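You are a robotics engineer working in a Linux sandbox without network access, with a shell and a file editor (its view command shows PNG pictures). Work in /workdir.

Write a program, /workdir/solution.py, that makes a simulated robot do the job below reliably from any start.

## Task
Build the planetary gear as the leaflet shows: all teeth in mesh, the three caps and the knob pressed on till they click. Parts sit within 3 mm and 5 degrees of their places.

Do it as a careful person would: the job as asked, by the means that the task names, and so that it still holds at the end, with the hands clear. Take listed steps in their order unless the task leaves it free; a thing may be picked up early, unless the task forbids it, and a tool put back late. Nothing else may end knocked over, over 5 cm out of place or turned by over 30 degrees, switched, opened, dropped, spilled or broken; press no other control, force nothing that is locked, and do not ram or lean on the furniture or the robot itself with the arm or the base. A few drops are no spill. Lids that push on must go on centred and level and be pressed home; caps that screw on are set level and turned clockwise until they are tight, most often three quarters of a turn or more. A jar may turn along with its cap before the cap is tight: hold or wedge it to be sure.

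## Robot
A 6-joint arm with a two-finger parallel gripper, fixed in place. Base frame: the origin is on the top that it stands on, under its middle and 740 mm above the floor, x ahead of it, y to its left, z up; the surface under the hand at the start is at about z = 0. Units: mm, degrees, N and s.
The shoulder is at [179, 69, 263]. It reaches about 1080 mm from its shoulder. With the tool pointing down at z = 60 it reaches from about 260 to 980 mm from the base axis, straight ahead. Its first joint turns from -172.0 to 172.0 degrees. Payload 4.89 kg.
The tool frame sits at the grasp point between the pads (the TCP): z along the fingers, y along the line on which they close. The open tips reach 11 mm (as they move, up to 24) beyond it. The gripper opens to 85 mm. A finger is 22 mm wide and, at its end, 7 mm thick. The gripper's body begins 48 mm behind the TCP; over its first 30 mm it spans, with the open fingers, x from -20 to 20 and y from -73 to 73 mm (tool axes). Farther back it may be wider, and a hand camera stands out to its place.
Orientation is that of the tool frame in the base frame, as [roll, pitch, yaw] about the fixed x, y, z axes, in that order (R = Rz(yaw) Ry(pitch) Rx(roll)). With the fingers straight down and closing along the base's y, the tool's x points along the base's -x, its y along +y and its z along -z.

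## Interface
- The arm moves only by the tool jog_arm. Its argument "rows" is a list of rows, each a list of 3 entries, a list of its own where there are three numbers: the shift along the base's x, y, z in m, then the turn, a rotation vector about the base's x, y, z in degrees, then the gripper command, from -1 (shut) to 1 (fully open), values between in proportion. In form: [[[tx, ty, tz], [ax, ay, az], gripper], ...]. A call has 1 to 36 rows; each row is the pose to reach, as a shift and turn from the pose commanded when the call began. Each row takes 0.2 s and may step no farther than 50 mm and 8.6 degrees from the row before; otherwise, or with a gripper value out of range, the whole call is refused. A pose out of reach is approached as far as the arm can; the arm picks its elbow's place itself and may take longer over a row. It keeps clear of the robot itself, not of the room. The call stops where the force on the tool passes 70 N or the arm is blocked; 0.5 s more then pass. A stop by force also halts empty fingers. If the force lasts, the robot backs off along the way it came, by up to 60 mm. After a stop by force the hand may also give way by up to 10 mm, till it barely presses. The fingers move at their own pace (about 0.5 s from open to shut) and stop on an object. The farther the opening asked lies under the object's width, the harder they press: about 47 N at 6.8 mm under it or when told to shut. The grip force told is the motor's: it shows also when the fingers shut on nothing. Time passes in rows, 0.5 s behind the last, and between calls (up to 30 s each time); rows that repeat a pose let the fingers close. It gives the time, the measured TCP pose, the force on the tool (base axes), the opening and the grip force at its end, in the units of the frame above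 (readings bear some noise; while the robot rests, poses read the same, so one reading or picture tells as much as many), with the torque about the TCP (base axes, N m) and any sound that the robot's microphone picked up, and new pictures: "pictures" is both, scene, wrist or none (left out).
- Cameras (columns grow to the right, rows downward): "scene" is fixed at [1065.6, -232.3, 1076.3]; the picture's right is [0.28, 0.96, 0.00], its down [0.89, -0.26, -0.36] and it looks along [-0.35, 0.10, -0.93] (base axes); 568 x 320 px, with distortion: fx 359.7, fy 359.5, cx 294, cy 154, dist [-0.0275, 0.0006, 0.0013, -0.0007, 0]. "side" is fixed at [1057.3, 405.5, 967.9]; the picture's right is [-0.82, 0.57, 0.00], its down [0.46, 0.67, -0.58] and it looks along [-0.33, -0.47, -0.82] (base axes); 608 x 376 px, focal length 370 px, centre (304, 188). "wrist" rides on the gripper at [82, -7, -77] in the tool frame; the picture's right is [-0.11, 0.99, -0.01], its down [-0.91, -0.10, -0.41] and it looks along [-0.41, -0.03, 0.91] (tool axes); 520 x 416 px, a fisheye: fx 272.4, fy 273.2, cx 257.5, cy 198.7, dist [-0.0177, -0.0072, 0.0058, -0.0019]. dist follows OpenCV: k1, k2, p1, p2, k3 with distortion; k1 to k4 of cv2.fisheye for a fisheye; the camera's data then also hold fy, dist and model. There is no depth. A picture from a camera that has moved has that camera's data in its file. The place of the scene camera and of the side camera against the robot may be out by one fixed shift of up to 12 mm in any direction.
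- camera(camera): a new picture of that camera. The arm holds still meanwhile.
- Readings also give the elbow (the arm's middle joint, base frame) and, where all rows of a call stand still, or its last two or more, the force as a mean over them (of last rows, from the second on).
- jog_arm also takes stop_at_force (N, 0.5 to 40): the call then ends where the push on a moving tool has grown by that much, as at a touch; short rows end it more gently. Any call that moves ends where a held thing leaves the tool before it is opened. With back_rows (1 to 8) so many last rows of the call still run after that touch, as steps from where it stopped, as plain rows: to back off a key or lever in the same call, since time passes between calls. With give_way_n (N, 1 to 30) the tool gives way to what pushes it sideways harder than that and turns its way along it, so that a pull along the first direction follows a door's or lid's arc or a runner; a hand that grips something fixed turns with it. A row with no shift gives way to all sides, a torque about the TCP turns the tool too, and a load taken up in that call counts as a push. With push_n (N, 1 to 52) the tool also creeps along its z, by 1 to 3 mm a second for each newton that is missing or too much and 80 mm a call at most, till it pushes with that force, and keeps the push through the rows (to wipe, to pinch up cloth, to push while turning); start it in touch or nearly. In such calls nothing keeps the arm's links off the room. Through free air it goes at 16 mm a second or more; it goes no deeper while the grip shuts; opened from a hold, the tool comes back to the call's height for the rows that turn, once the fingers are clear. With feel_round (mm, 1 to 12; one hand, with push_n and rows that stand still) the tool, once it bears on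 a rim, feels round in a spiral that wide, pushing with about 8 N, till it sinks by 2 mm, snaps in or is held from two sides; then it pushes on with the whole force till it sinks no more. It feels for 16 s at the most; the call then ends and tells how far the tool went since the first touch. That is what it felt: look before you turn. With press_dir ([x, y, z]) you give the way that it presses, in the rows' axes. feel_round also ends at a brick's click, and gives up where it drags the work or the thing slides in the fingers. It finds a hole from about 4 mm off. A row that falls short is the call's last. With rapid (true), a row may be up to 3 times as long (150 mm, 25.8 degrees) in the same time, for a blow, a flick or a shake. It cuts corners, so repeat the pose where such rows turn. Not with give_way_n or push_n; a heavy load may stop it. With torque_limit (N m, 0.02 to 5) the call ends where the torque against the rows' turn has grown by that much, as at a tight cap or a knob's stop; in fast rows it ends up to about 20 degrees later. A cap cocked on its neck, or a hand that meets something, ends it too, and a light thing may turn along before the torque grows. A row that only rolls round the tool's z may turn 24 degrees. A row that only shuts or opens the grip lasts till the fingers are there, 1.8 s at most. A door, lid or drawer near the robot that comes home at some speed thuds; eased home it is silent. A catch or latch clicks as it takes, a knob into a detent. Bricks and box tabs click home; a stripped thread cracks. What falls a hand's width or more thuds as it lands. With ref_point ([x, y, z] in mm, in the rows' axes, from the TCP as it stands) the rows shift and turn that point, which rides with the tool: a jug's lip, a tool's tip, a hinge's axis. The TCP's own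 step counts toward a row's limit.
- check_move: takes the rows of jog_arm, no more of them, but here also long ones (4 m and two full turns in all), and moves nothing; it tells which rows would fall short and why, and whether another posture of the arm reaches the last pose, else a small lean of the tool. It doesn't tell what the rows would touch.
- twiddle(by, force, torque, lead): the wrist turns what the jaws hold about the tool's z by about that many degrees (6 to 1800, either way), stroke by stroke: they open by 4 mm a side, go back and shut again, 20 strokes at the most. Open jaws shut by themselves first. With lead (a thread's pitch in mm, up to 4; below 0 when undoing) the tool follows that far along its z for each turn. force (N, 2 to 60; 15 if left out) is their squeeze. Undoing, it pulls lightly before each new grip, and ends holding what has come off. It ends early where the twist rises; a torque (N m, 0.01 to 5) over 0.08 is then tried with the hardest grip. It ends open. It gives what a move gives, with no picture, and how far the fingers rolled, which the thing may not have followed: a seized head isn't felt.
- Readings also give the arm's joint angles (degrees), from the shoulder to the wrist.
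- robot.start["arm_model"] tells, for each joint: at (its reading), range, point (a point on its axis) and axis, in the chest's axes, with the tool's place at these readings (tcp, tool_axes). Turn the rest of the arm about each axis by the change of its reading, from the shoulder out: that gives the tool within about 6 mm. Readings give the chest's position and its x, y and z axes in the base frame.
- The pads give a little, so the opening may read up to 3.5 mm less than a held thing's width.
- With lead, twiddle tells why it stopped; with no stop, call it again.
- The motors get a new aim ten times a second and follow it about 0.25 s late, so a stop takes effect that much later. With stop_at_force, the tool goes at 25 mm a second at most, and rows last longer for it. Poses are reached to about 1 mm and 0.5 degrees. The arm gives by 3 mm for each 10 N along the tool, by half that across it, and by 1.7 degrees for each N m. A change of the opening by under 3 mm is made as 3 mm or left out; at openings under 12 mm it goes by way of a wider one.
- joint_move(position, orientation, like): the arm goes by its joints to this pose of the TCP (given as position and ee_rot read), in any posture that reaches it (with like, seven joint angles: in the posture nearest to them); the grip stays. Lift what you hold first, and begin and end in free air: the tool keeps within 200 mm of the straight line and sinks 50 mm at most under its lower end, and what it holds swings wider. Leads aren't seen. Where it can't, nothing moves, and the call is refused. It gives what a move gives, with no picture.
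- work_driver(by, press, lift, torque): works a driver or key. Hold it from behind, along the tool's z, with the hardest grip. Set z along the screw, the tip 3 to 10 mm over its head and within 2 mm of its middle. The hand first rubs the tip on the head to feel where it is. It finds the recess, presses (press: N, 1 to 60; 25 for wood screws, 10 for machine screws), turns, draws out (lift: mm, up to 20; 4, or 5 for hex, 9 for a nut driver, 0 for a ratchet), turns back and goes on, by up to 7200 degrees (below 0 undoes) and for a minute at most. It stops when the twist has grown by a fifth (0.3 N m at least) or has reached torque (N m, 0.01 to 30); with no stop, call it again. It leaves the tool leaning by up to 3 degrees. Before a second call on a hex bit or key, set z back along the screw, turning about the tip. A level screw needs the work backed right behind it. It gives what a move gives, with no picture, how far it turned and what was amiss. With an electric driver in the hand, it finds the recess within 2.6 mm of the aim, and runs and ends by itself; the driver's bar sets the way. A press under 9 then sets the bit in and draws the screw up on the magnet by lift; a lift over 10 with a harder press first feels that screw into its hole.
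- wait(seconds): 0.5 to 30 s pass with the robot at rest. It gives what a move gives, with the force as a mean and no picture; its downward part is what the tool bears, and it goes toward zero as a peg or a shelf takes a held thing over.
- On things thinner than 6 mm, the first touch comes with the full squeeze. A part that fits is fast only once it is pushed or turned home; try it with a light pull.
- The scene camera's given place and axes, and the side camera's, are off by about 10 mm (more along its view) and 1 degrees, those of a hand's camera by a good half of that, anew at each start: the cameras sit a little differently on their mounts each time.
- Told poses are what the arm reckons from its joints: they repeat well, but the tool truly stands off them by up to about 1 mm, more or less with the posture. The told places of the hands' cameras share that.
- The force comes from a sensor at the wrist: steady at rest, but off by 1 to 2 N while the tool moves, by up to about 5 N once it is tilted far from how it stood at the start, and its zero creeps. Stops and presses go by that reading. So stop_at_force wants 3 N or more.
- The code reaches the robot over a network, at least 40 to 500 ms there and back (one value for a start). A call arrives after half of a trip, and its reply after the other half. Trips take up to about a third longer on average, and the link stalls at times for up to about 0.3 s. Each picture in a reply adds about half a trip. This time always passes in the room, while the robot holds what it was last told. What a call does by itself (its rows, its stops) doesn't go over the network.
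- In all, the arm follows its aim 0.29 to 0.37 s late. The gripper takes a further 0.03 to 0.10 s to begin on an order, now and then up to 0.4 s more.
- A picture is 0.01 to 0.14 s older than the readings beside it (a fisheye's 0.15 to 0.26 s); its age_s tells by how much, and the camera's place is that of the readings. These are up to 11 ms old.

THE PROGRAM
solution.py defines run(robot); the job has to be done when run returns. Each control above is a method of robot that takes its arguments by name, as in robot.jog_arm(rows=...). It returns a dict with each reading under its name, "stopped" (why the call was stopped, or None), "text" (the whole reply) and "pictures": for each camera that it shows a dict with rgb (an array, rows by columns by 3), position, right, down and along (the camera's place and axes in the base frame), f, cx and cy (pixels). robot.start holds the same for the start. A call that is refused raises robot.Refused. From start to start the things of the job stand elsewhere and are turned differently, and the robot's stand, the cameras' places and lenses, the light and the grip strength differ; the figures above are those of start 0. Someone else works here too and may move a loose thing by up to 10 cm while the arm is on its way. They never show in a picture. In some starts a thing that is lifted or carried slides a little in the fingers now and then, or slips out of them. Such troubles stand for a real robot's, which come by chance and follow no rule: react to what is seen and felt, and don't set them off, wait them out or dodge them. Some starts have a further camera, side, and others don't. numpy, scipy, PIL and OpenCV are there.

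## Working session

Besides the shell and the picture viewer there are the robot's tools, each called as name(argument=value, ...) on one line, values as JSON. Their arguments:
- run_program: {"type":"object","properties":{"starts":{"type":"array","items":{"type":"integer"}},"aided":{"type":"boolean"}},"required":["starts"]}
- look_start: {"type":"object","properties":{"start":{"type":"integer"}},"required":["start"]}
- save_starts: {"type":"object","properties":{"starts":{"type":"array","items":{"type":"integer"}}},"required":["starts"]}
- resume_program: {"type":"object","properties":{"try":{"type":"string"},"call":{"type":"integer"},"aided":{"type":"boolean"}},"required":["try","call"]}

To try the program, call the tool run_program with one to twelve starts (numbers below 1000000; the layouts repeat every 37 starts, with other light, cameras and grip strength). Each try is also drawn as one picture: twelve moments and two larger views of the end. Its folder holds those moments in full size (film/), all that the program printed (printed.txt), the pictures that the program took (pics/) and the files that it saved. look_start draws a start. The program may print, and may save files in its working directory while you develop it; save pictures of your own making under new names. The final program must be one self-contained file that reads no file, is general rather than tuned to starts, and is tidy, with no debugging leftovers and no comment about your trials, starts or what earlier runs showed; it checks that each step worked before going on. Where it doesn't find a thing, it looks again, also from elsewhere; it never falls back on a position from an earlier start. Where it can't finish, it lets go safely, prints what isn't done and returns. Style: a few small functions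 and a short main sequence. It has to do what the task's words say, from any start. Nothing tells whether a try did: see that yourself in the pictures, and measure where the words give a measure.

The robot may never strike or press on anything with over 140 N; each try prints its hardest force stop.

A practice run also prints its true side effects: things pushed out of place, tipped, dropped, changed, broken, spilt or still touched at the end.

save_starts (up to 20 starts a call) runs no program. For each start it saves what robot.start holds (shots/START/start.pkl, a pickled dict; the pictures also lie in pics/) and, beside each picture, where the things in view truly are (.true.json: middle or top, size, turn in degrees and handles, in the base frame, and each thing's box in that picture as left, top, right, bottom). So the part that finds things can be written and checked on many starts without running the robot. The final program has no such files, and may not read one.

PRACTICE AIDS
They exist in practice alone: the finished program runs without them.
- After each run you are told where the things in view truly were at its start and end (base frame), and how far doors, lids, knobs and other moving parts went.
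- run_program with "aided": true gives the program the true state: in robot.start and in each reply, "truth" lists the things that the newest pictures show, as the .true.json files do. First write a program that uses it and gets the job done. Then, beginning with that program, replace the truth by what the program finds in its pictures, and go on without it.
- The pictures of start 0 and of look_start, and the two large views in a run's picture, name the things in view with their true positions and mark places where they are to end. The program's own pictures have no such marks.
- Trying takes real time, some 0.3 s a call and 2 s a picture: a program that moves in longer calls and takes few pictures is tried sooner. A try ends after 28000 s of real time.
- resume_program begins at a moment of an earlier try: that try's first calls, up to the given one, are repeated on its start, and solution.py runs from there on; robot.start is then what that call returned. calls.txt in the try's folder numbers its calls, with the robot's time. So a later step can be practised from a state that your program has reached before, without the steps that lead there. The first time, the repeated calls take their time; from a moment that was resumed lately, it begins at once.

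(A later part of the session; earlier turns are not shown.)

```bash
cd /workdir && ls -la . src ex runs && cat src/a_geometry.py src/b_shapes.py
```

```text
.:
total 96
drwxr-xr-x  9 agent agent  4096 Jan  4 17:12 .
drwxr-xr-x 22 root  root   4096 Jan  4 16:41 ..
-rw-r--r--  1 agent agent  1221 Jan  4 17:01 dev.py
drwxr-xr-x  2 agent agent  4096 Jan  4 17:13 ex
-rw-r--r--  1 agent agent   626 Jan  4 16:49 mont.py
drwxr-xr-x  2 agent agent  4096 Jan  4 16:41 pics
drwxr-xr-x  7 agent agent  4096 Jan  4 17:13 runs
drwxr-xr-x 42 agent agent  4096 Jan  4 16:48 shots
-rw-r--r--  1 agent agent 20111 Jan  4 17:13 solution.py
drwxr-xr-x  2 agent agent  4096 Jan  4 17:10 src
drwxr-xr-x  3 agent agent  4096 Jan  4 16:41 start0
-rw-r--r--  1 agent agent  1118 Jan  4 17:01 t1.py
-rw-r--r--  1 agent agent   601 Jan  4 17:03 t2.py
-rw-r--r--  1 agent agent   335 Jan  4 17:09 t3.py
-rw-r--r--  1 agent agent   569 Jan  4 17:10 t4.py
-rw-r--r--  1 agent agent   895 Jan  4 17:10 t5.py
-rw-r--r--  1 agent agent  1325 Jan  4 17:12 t6.py
-rw-r--r--  1 agent agent   174 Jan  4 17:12 t7.py
-rw-r--r--  1 agent agent   700 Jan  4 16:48 tab.py
drwxr-xr-x  2 agent agent  4096 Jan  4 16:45 v

ex:
total 56
drwxr-xr-x 2 agent agent 4096 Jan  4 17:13 .
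drwxr-xr-x 9 agent agent 4096 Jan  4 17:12 ..
-rw-r--r-- 1 agent agent 2556 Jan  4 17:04 arm0.py
-rw-r--r-- 1 agent agent 1963 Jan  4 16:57 cal1.py
-rw-r--r-- 1 agent agent  801 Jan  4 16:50 cam.py
-rw-r--r-- 1 agent agent  624 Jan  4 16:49 e1.py
-rw-r--r-- 1 agent agent 1231 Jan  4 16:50 e2.py
-rw-r--r-- 1 agent agent 1235 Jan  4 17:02 e3.py
-rw-r--r-- 1 agent agent 3752 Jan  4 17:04 e4.py
-rw-r--r-- 1 agent agent  529 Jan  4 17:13 e5.py
-rw-r--r-- 1 agent agent 1747 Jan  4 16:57 fit.py
-rw-r--r-- 1 agent agent 1981 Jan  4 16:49 lib0.py
-rw-r--r-- 1 agent agent 2042 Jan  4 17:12 plates.pkl
-rw-r--r-- 1 agent agent  240 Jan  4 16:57 x33.npy

runs:
total 28
drwxr-xr-x 7 agent agent 4096 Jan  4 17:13 .
drwxr-xr-x 9 agent agent 4096 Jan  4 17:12 ..
drwxr-xr-x 4 agent agent 4096 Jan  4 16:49 003_start33
drwxr-xr-x 4 agent agent 4096 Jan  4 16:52 004_start33
drwxr-xr-x 4 agent agent 4096 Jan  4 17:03 005_start33
drwxr-xr-x 4 agent agent 4096 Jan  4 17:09 006_start33
drwxr-xr-x 4 agent agent 4096 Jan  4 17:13 007_start33

src:
total 40
drwxr-xr-x 2 agent agent 4096 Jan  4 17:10 .
drwxr-xr-x 9 agent agent 4096 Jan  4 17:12 ..
-rw-r--r-- 1 agent agent 1995 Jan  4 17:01 a_geometry.py
-rw-r--r-- 1 agent agent 4819 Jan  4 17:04 b_shapes.py
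-rw-r--r-- 1 agent agent 9024 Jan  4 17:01 c_vision.py
-rw-r--r-- 1 agent agent 1188 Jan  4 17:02 d_kinematics.py
-rw-r--r-- 1 agent agent 3727 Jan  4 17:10 e_survey.py
"""Builds the planetary gear: ring, planets, sun, carrier, caps and knob.

Lengths are in mm and angles in degrees; poses are 4 x 4 matrices in the base frame.
"""
from itertools import product

import cv2
import numpy as np
from numpy.linalg import inv, norm
from scipy.optimize import minimize
from scipy.spatial.transform import Rotation


class Trouble(Exception):
    """A step did not work out."""


# ---------------------------------------------------------------- geometry

def frame(position=(0, 0, 0), turn=(0, 0, 0)):
    """The pose with this position and rotation vector."""
    pose = np.eye(4)
    pose[:3, :3] = Rotation.from_rotvec(turn, degrees=True).as_matrix()
    pose[:3, 3] = position
    return pose


def spin(angle):
    return frame(turn=(0, 0, angle))


def raised(pose, height):
    return frame((0, 0, height)) @ pose


def nudged(pose, step):
    """The pose shifted by step[:3] and turned about its own origin by step[3:6]."""
    moved = frame(turn=step[3:6]) @ pose
    moved[:3, 3] = pose[:3, 3] + step[:3]
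    return moved


def step_between(start, end):
    turn = Rotation.from_matrix(end[:3, :3] @ start[:3, :3].T).as_rotvec(degrees=True)
    return np.r_[end[:3, 3] - start[:3, 3], turn]


def apply(pose, points):
    return np.asarray(points, float) @ pose[:3, :3].T + pose[:3, 3]


def polar(radius, angle):
    return np.stack([radius * np.cos(np.radians(angle)), radius * np.sin(np.radians(angle))], -1)


def bearing(vector):
    return np.degrees(np.arctan2(vector[1], vector[0]))


def yaw_of(pose):
    return bearing(pose[:, 0])


def tilt_of(pose):
    return np.degrees(np.arccos(np.clip(pose[2, 2], -1, 1)))


def wrapped(angle, period=360):
    return (angle + period / 2) % period - period / 2


def unit(vectors):
    return vectors / np.maximum(norm(vectors, axis=-1, keepdims=True), 1e-9)


def at_height(points, z):
    points = np.asarray(points, float)
    return np.concatenate([points, np.full(points.shape[:-1] + (1,), z)], -1)


# ---------------------------------------------------------------- the kit's shapes

AXLE_RADIUS = 40.5
AXLE_ANGLES = (0, 120, 240)
TEETH = {"ring": 42, "planet": 15, "sun": 12}


def disc(radius, centre=(0, 0)):
    return centre + polar(radius, np.linspace(0, 360, int(24 + 1.5 * radius), endpoint=False))


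def star(count, flank):
    """An outline of equal teeth or arms; flank lists (radius, half width) from root to tip."""
    flank = np.array(flank, float)
    one = at_height(np.vstack([flank * (1, -1), flank[::-1]]), 0)
    return np.vstack([apply(spin(360 * k / count), one)[:, :2] for k in range(count)])


def along_outline(outline, spacing):
    """Points spread along a closed outline, and its direction at each."""
    sides = np.roll(outline, -1, 0) - outline
    ends = np.cumsum(norm(sides, axis=1))
    marks = np.arange(spacing / 2, ends[-1], spacing)
    side = np.searchsorted(ends, marks)
    ways = unit(sides[side])
    return outline[side] + sides[side] - ways * (ends[side] - marks)[:, None], ways


class Shape:
    """A stack of upright prisms (outline, bottom, top) with holes that go right through."""
    CELL = 0.25

    def __init__(self, scale, period, prisms, holes=(), spacing=1.0):
        self.period, self.spacing = period, spacing
        self.prisms = [(o * scale, a * scale, b * scale) for o, a, b in [*prisms, *holes]]
        self.radius = max(norm(o, axis=1).max() for o, _, _ in self.prisms)
        self.height = max(top for _, _, top in self.prisms)
        size = 2 * int(self.radius / self.CELL) + 9
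        self.low, self.high = np.full((size, size), 1e3), np.full((size, size), -1e3)
        rims = []
        for k, (outline, bottom, top) in enumerate(self.prisms):
            inside = cv2.fillPoly(np.zeros((size, size), np.uint8), [self.cells(outline)], 1) > 0
            self.low[inside] = np.minimum(self.low[inside], bottom)
            self.high[inside] = np.maximum(self.high[inside], top) if k < len(prisms) else -1e3
            points, ways = along_outline(outline, spacing)
            rims += [np.c_[at_height(points, z), at_height(ways, 0)]
                     for z in ((bottom, top) if top - bottom > 4 else (top,))]
        self.high = cv2.erode(self.high, np.ones((3, 3)))
        self.rims = np.vstack(rims)

    def cells(self, points):
        size = len(self.low)
        return np.clip(np.round(points[..., :2] / self.CELL) + size // 2, 0, size - 1).astype(np.int32)

    def edges(self, eye):
        """Points on the edges that show from an eye in the shape's frame, and their directions."""
        edges = [self.rims]
        for outline, bottom, top in self.prisms:
            sides, sight = np.roll(outline, -1, 0) - outline, eye[:2] - outline
            facing = sides[:, 0] * sight[:, 1] > sides[:, 1] * sight[:, 0]
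            corners = outline[(facing != np.roll(facing, 1)) & (norm(sight, axis=1) > 0.3 * abs(eye[2]))]
            edges += [np.c_[corners, np.tile((z, 0, 0, 1), (len(corners), 1))]
                      for z in np.arange(bottom + 2, top - 1.5, 1.5 * self.spacing)]
        points, ways = np.hsplit(np.vstack(edges), 2)
        rays = points[:, None] + unit(eye - points)[:, None] * np.geomspace(0.8, 90, 36)[:, None]
        column, row = np.moveaxis(self.cells(rays), -1, 0)
        hidden = ((rays[..., 2] > self.low[row, column]) & (rays[..., 2] < self.high[row, column])).any(1)
        return points[~hidden], ways[~hidden]


def kit_shapes(scale):
    """The parts with their origins under their middles; the plate's is on its top."""
    axles = [polar(AXLE_RADIUS, angle) for angle in AXLE_ANGLES]
    arm = [(7.6, 12.9), (10, 11.2), (12, 9)] + [(AXLE_RADIUS, 0) + polar(9, a) for a in range(90, 0, -20)]
    return {
        "plate": Shape(scale, 90, [(polar(95 * 2 ** 0.5, np.arange(45, 360, 90)), -10.3, -1)], spacing=3),
        "axles": Shape(scale, 120, [(disc(5, c), 0, 27) for c in axles] + [(disc(3, c), 28, 47.5) for c in axles]),
        "ring": Shape(scale, 360 / 42, [(disc(78), 0, 14)],
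                      [(star(42, [(66.7, 2.9), (60.3, 0.9)]), 0, 12.5)], spacing=1.7),
        "planet": Shape(scale, 24, [(star(15, [(18.6, 2.2), (22, 2.0), (25.1, 0.7)]), 0, 11.5),
                                    (disc(18.75), 11.5, 14), (disc(10), 14, 26)], [(disc(5.4), 0, 26)]),
        "sun": Shape(scale, 30, [(star(12, [(14.1, 2.0), (17.5, 2.0), (20.6, 0.7)]), 0, 11.5),
                                 (disc(14.25), 11.5, 14), (disc(7), 14, 57), (disc(4.5), 58, 67.3)]),
        "carrier": Shape(scale, 120, [(star(3, arm), 0, 10)],
                         [(disc(7.5), 0, 10)] + [(disc(3.5, c), 0, 10) for c in axles], spacing=1.3),
        "cap": Shape(scale, 0, [(disc(8), 0, 15)], spacing=0.6),
        "knob": Shape(scale, 0, [(disc(12), 0, 10), (disc(22.6), 10, 23)]),
    }
```

```bash
cd /workdir && cat src/c_vision.py src/d_kinematics.py src/e_survey.py dev.py mont.py
```

```text
# ---------------------------------------------------------------- measuring in pictures

def tip_reach(gap):
    """How far the fingertips stand beyond the TCP; they swing on 57 mm links."""
    return np.sqrt(57.2 ** 2 - (gap / 2 - 5.6) ** 2) - 33


def sample(image, pixels):
    pixels = pixels.astype(np.float32)
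    return cv2.remap(image, pixels[..., 0], pixels[..., 1], cv2.INTER_LINEAR)


class View:
    """A picture with its camera; a wrist view also knows the tool's pose and the fingers."""

    def __init__(self, picture, tool=None, gap=None, mount_error=np.eye(4)):
        self.lens, self.tool, self.gap = picture, tool, gap
        self.told = frame(picture["position"])
        self.told[:3, :3] = Rotation.from_matrix(np.c_[picture["right"], picture["down"], picture["along"]]).as_matrix()
        self.rgb = cv2.GaussianBlur(np.asarray(picture["rgb"], np.float32), (0, 0), 0.6)
        self.slopes = [cv2.Scharr(self.rgb, -1, 1 - k, k, scale=1 / 32) for k in (0, 1)]
        self.pose = self.told
        self.clear = np.zeros(self.rgb.shape[:2], np.float32)
        self.clear[3:-3, 3:-3] = 1
        if tool is not None:
            self.remount(mount_error)
            self.mask_hand()

    def remount(self, mount_error):
        self.pose = self.tool @ mount_error @ inv(self.tool) @ self.told

    def mask_hand(self):
        """Marks the fingers, the palm and the fisheye's black corners as showing nothing."""
        half, tip = self.gap / 2, tip_reach(self.gap)
        boxes = [((-11.5, 11.5), (half, half + 8), (tip + 0.5, tip - 20)),
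                 ((-11.5, 11.5), (half, half + 16), (tip - 20, tip - 42)),
                 ((-20, 20), (half - 2, half + 32), (tip - 42, tip - 70)),
                 ((-30, 30), (0, 75), (-48, -70))]
        for (xs, ys, zs), side in product(boxes, (1, -1)):
            corners = self.pixels(apply(self.tool, np.array(list(product(xs, ys, zs))) * (1, side, 1)))
            hull = cv2.convexHull(np.round(corners).astype(np.int32))
            cv2.fillPoly(self.clear, [hull], 0)
            cv2.polylines(self.clear, [hull], True, 0, 5)
        rows, columns = np.indices(self.clear.shape)
        self.clear[np.hypot(rows - rows.mean(), columns - columns.mean()) > 0.53 * columns.max()] = 0

    def pixels(self, points):
        x, y, z = np.moveaxis(apply(inv(self.pose), points), -1, 0)
        k = self.lens.get("dist", np.zeros(5))
        if self.lens.get("model") == "fisheye":
            off = np.maximum(np.hypot(x, y), 1e-9)
            angle = np.arctan2(off, z)
            gain = angle * np.polyval([k[3], k[2], k[1], k[0], 1], np.minimum(angle, 1.4) ** 2) / off
            u, v = x * gain, y * gain
        else:
            x, y = np.clip([x, y] / np.maximum(z, 1), -1.3, 1.3)
            r2 = x * x + y * y
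            gain = np.polyval([k[4], k[1], k[0], 1], r2) + 2 * k[2] * y + 2 * k[3] * x
            u, v = x * gain + k[3] * r2, y * gain + k[2] * r2
        return np.stack([self.lens["f"] * u + self.lens["cx"],
                         self.lens.get("fy", self.lens["f"]) * v + self.lens["cy"]], -1)

    def colours(self, points):
        """The colours at a grid of points, and whether each point is in plain view."""
        pixels = self.pixels(points)
        return sample(self.rgb, pixels), sample(self.clear, pixels) > 0.99

    def outline(self, shape, pose):
        """The shape's edge points in view, their pixels and the edges' normals there."""
        points, ways = shape.edges(apply(inv(pose), self.pose[:3, 3]))
        pixels = self.pixels(apply(pose, points))
        normals = unit(self.pixels(apply(pose, points + 0.1 * ways)) - pixels)[:, ::-1] * (1, -1)
        shown = sample(self.clear, pixels[None])[0] > 0.99
        shown[0] |= not shown.any()
        return points[shown], pixels[shown], normals[shown]

    def contrast(self, pixels, normals):
        """The colour slope across each edge, for a row of pixels per edge point."""
        return norm(sum(sample(self.slopes[k], pixels) * normals[:, k, None, None] for k in (0, 1)), axis=-1)

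    def edge_match(self, pixels, normals):
        """Near 1 on an edge that runs the expected way, near 0 on plain or random ground."""
        across = self.contrast(pixels, normals)
        along = self.contrast(pixels, normals[:, ::-1] * (1, -1))
        return (across - along) / (across + along + 5)

    def nearest_edges(self, shape, pose, reach):
        """Pairs the shape's edge points with the picture's edges up to reach pixels away."""
        points, pixels, normals = self.outline(shape, pose)
        steps = np.arange(-reach - 1, reach + 1.5)
        slope = self.contrast(pixels[:, None] + normals[:, None] * steps[:, None], normals)
        before, here, after = slope[:, :-2], slope[:, 1:-1], slope[:, 2:]
        merit = here * ((here >= before) & (here > after) & (here > 2.5)) * np.exp(-(steps[1:-1] / reach) ** 2)
        best = np.arange(len(points)), merit.argmax(1)
        offset = steps[1:-1][best[1]] + 0.5 * ((after - before) / np.maximum(2 * here - before - after, 1e-3))[best]
        found = pixels + normals * np.clip(offset, -reach - 1, reach + 1)[:, None]
        weight = np.maximum(self.edge_match(found[:, None], normals)[:, 0], 0) * (merit[best] > 0)
        return points, found, normals, weight

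    def misfit(self, pose, pairs, scale=1):
        points, found, normals, _ = pairs
        return ((self.pixels(apply(pose, points * scale)) - found) * normals).sum(1)

    def agreement(self, shape, pose):
        """How much of the shape's outline lies on edges of the picture, from 0 to 1."""
        pairs = self.nearest_edges(shape, pose, 2)
        return (pairs[3] * np.exp(-(self.misfit(pose, pairs) / 1.2) ** 2)).sum() / max(len(pairs[3]), 25)


def search(view, shape, poses, radius, spacing=1.0):
    """The best match among these poses, each shifted over the bench by up to radius."""
    marks = np.arange(-radius, radius + spacing / 2, spacing)
    shifts = np.array(list(product(marks, marks)))
    found = []
    for pose in poses:
        points, pixels, normals = view.outline(shape, pose)
        some = np.unique(np.linspace(0, len(points) - 1, 250).astype(int))
        flow = np.stack([view.pixels(apply(pose, points[some]) + way) - pixels[some] for way in np.eye(3)[:2]], 1)
        match = view.edge_match(pixels[some, None] + shifts @ flow, normals[some]).sum(0) / max(len(some), 25)
        found.append((match.max(), frame(at_height(shifts[match.argmax()], 0)) @ pose))
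    return max(found, key=lambda entry: entry[0])[1]


def solve(misfit, weight, values, slack):
    """Robust least squares; slack tells how far from zero each value is expected to lie."""
    weight = weight * 400 / max(weight.sum(), 50)
    for _ in range(4):
        errors = misfit(values)
        slopes = np.stack([(misfit(values + 1e-3 * way) - errors) * 1e3 for way in np.eye(len(values))], 1)
        trust = weight / (1 + (errors / max(0.4, 1.5 * np.median(np.abs(errors)))) ** 2)
        stiffness = 1 / np.maximum(slack, 1e-4) ** 2
        values = values - np.linalg.solve(slopes.T * trust @ slopes + np.diag(stiffness),
                                          slopes.T @ (trust * errors) + stiffness * values)
    return values


def refine(views, shape, pose, slack, reaches=(3, 2, 2)):
    """Moves the pose, within slack (x, y, z and three turns), onto the pictures' edges."""
    step = np.zeros(6)
    for reach in reaches:
        pairs = [view.nearest_edges(shape, nudged(pose, step), reach) for view in views]

        def misfit(values):
            return np.concatenate([v.misfit(nudged(pose, values), p) for v, p in zip(views, pairs)])
        step = solve(misfit, np.concatenate([p[3] for p in pairs]), step, np.array(slack))
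    return nudged(pose, step)


def calibrate(views, plate, scale):
    """Fits the plate's pose, the kit's scale and the wrist camera's mount to several views."""
    values = np.zeros(13)
    slack = np.array([20, 20, 20, 0.02, 0.02, 10, 5, 5, 5, 0.7, 0.7, 0.7, 10])
    for reach in (14, 8, 4, 2, 2):
        grown = 1 + values[12] / 100
        shape = kit_shapes(scale * grown)["plate"]
        pairs = [view.nearest_edges(shape, nudged(plate, values), reach) for view in views]

        def misfit(trial):
            for view in views:
                view.remount(frame(trial[6:9], trial[9:12]))
            return np.concatenate([v.misfit(nudged(plate, trial), p, (1 + trial[12] / 100) / grown)
                                   for v, p in zip(views, pairs)])
        values = solve(misfit, np.concatenate([p[3] for p in pairs]), values, slack)
        misfit(values)
    return nudged(plate, values), scale * (1 + values[12] / 100), frame(values[6:9], values[9:12])


def turns_of(shape, pose, spacing=1.3):
    """The pose turned through one period of the shape, in steps of spacing at its rim."""
    count = int(np.radians(shape.period) * shape.radius / spacing) + 1
    return [pose @ spin(shape.period * k / count) for k in range(count)]


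# ---------------------------------------------------------------- the arm's reach and room

SHOULDER = np.array([60.0, 0.0, 263.0])
UPPER_ARM, FOREARM, WRIST_ASIDE, WRIST_LINK, HAND = 425.0, 392.0, 134.0, 100.0, 242.0
DOWN = frame(turn=(0, 180, 0))


def to_posture(tool):
    """Swing, the wrist's reach and rise in the arm's plane, and the hand's pitch, cant and roll."""
    x, z = tool[:3, 0], tool[:3, 2]
    wrist = tool[:3, 3] - HAND * z - SHOULDER
    swing = bearing(wrist) - np.degrees(np.arcsin(min(WRIST_ASIDE / norm(wrist[:2]), 1)))
    ahead, aside = spin(swing)[:3, :2].T
    link = unit(np.cross(z, aside))
    root = wrist - WRIST_LINK * link
    return np.array([swing, root @ ahead, root[2], bearing((link @ ahead, link[2])),
                     np.degrees(np.arcsin(z @ aside)), bearing((-link @ x, np.cross(-link, x) @ z))])


def wrist_frame(posture):
    swing, reach, rise, pitch = posture[:4]
    return frame(SHOULDER, (0, 0, swing)) @ frame((reach, WRIST_ASIDE, rise), (0, -pitch, 0))


def from_posture(posture):
    return (wrist_frame(posture) @ frame((WRIST_LINK, 0, 0), (posture[4], 0, 0)) @ DOWN
            @ frame((0, 0, HAND), (0, 0, posture[5])))


# ---------------------------------------------------------------- finding things roughly

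LEAFLET_SLOPE, LEAFLET_LENGTH, LEAFLET_DEPTH = 60, 0.73, 0.47   # lengths as parts of its width
# Its print as blots: place across and up, half width and height, darkness.
LEAFLET_PRINT = [(0.36, 0.49, .10, .05, .8), (0.12, 0.46, .09, .06, .55), (-0.12, 0.46, .09, .055, .5),
                 (-0.36, 0.45, .09, .05, .4), (0.36, 0.08, .12, .07, .4), (0.12, 0.07, .12, .07, .45),
                 (-0.12, 0.17, .09, .05, .8), (-0.36, 0.16, .10, .09, .8), (0.18, 0.69, .33, .022, .5)]


def grid(centre, half, cell):
    marks = np.arange(-half, half + cell / 2, cell)
    return np.stack(np.meshgrid(marks, marks), -1) + centre


def peaks(score, width):
    """Row and column of each local maximum, the highest first."""
    rows, columns = np.nonzero((score == cv2.dilate(score, np.ones((width, width)))) & (score > 0))
    return sorted(zip(rows, columns), key=lambda at: -score[at])


def plate_guesses(views):
    """Places of dark grey, plain patches of the plate's size on lighter ground, best first."""
    ground, cell = grid(SHOULDER[:2], 1100, 10), 10
    total = np.zeros(ground.shape[:2], np.float32)
    for view in views:
        rgb, shown = view.colours(at_height(ground, 0))
        light = np.log(rgb.mean(2) + 5)
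        tint = cv2.blur(np.log((rgb.max(2) + 5) / (rgb.min(2) + 5)), (11, 11))
        inner = cv2.blur(light, (11, 11))
        spread = np.sqrt(np.abs(cv2.blur(light ** 2, (11, 11)) - inner ** 2))
        around = [np.roll(cv2.blur(light, (3, 3)), np.round(polar(160 / cell, a)).astype(int), (0, 1))
                  for a in range(0, 360, 30)]
        score = np.minimum(np.sort(around, 0)[2] - inner, 0.5) - spread - np.maximum(tint - 0.3, 0)
        total += cv2.dilate(np.maximum(score, 0) * cv2.erode(shown.astype(np.float32), np.ones((11, 11))),
                            np.ones((3, 3)))
    distance = norm(ground - SHOULDER[:2], axis=-1)
    total = cv2.GaussianBlur(total * ((distance > 300) & (distance < 950)), (0, 0), 2)
    return [ground[at] for at in peaks(total, 21)[:3]]


def leaflet_face(values, across, up):
    """Points on the face of a leaflet given as x, y of its foot, the way it leans, and its width."""
    back, z = np.moveaxis(polar(up, LEAFLET_SLOPE), -1, 0)
    return apply(frame((*values[:2], 0), (0, 0, values[2])), np.stack([back, across, z], -1) * values[3])


def find_leaflet(views, plate, bench_z):
    """Matches the leaflet's print all round the plate; gives its foot's frame, width and the match."""
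    across, up = np.meshgrid(np.linspace(-.49, .49, 40), np.linspace(.01, LEAFLET_LENGTH - .01, 30))
    ink = sum(dark / (1 + (((across - a) / w) ** 2 + ((up - u) / h) ** 2) ** 3) for a, u, w, h, dark in LEAFLET_PRINT)

    def mismatch(values):
        total = 0
        for view in views:
            rgb, shown = view.colours(leaflet_face(values, across, up) + (0, 0, bench_z))
            if shown.mean() > 0.2:
                light = rgb.mean(2)[shown]
                total += np.cov(light, ink[shown])[0, 1] / (light.std() + 1) / ink[shown].std() * shown.mean()
        return total

    guesses = [(*(plate[:2, 3] + polar(away, way) + polar(aside, way + 90)), way, 420)
               for way, away, aside in product(range(0, 360, 9), range(110, 330, 20), range(-150, 151, 25))]
    fits = [minimize(mismatch, guess, method="Nelder-Mead", options=dict(
        initial_simplex=guess + np.vstack([np.zeros(4), np.diag((12, 12, 4, 20))]), xatol=1, fatol=0.002))
        for guess in sorted(guesses, key=mismatch)[:8]]
    best = min(fits, key=lambda fit: fit.fun)
    return frame((*best.x[:2], bench_z), (0, 0, best.x[2])), best.x[3], -best.fun


import glob,pickle,json,time,sys
import numpy as np
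np.set_printoptions(suppress=True,precision=2,linewidth=170)
for f in sorted(glob.glob('/workdir/src/[a-y]_*.py')): exec(compile(open(f).read(),f,'exec'))
from mont import mont
def toolof(L):
    M=frame(L['position']); M[:3,:3]=Rotation.from_euler('xyz',L['ee_rot'],degrees=True).as_matrix(); return M
def wview(L,err=np.eye(4)): return View(L['pictures']['wrist'],toolof(L),L['finger_gap'],err)
def overlay(v,shape,pose,size=440,text='',pad=1.25,draw=True):
    pts,px,n=v.outline(shape,pose); allp=v.pixels(apply(pose,shape.rims[:,:3]))
    c=(allp.max(0)+allp.min(0))/2; r=(allp.max(0)-allp.min(0)).max()/2*pad+4; k=2*r/size
    img=np.asarray(v.lens['rgb'])[...,::-1].copy(); e=cv2.morphologyEx(v.clear,cv2.MORPH_GRADIENT,np.ones((2,2)))>0
    if draw: img[e]=(255,0,255)
    im=cv2.warpAffine(img,np.array([[k,0,c[0]-r],[0,k,c[1]-r]]),(size,size),flags=cv2.INTER_CUBIC|cv2.WARP_INVERSE_MAP)
    if draw:
        for p in (px-c+r)/k: cv2.circle(im,(int(round(p[0])),int(round(p[1]))),1,(0,255,0),-1)
    cv2.putText(im,text,(3,14),0,.5,(0,0,255),1); return im
def ps(p): return f"({p[0,3]:.2f},{p[1,3]:.2f},{p[2,3]:.2f}) yaw {yaw_of(p):.1f} tilt {tilt_of(p):.1f}"
import sys,cv2,numpy as np,glob
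def mont(ims,cols,out='v/m.png',scale=1):
    h=max(i.shape[0] for i in ims); w=max(i.shape[1] for i in ims)
    ims=[cv2.copyMakeBorder(i,0,h-i.shape[0],0,w-i.shape[1],cv2.BORDER_CONSTANT) for i in ims]
    while len(ims)%cols: ims.append(np.zeros_like(ims[0]))
    m=np.vstack([np.hstack(ims[r:r+cols]) for r in range(0,len(ims),cols)])
    if scale!=1: m=cv2.resize(m,None,fx=scale,fy=scale,interpolation=cv2.INTER_CUBIC if scale>1 else cv2.INTER_AREA)
    cv2.imwrite(out,m)
if __name__=='__main__':
    mont([cv2.imread(f) for f in sys.argv[3:]],int(sys.argv[1]),scale=float(sys.argv[2]))
```

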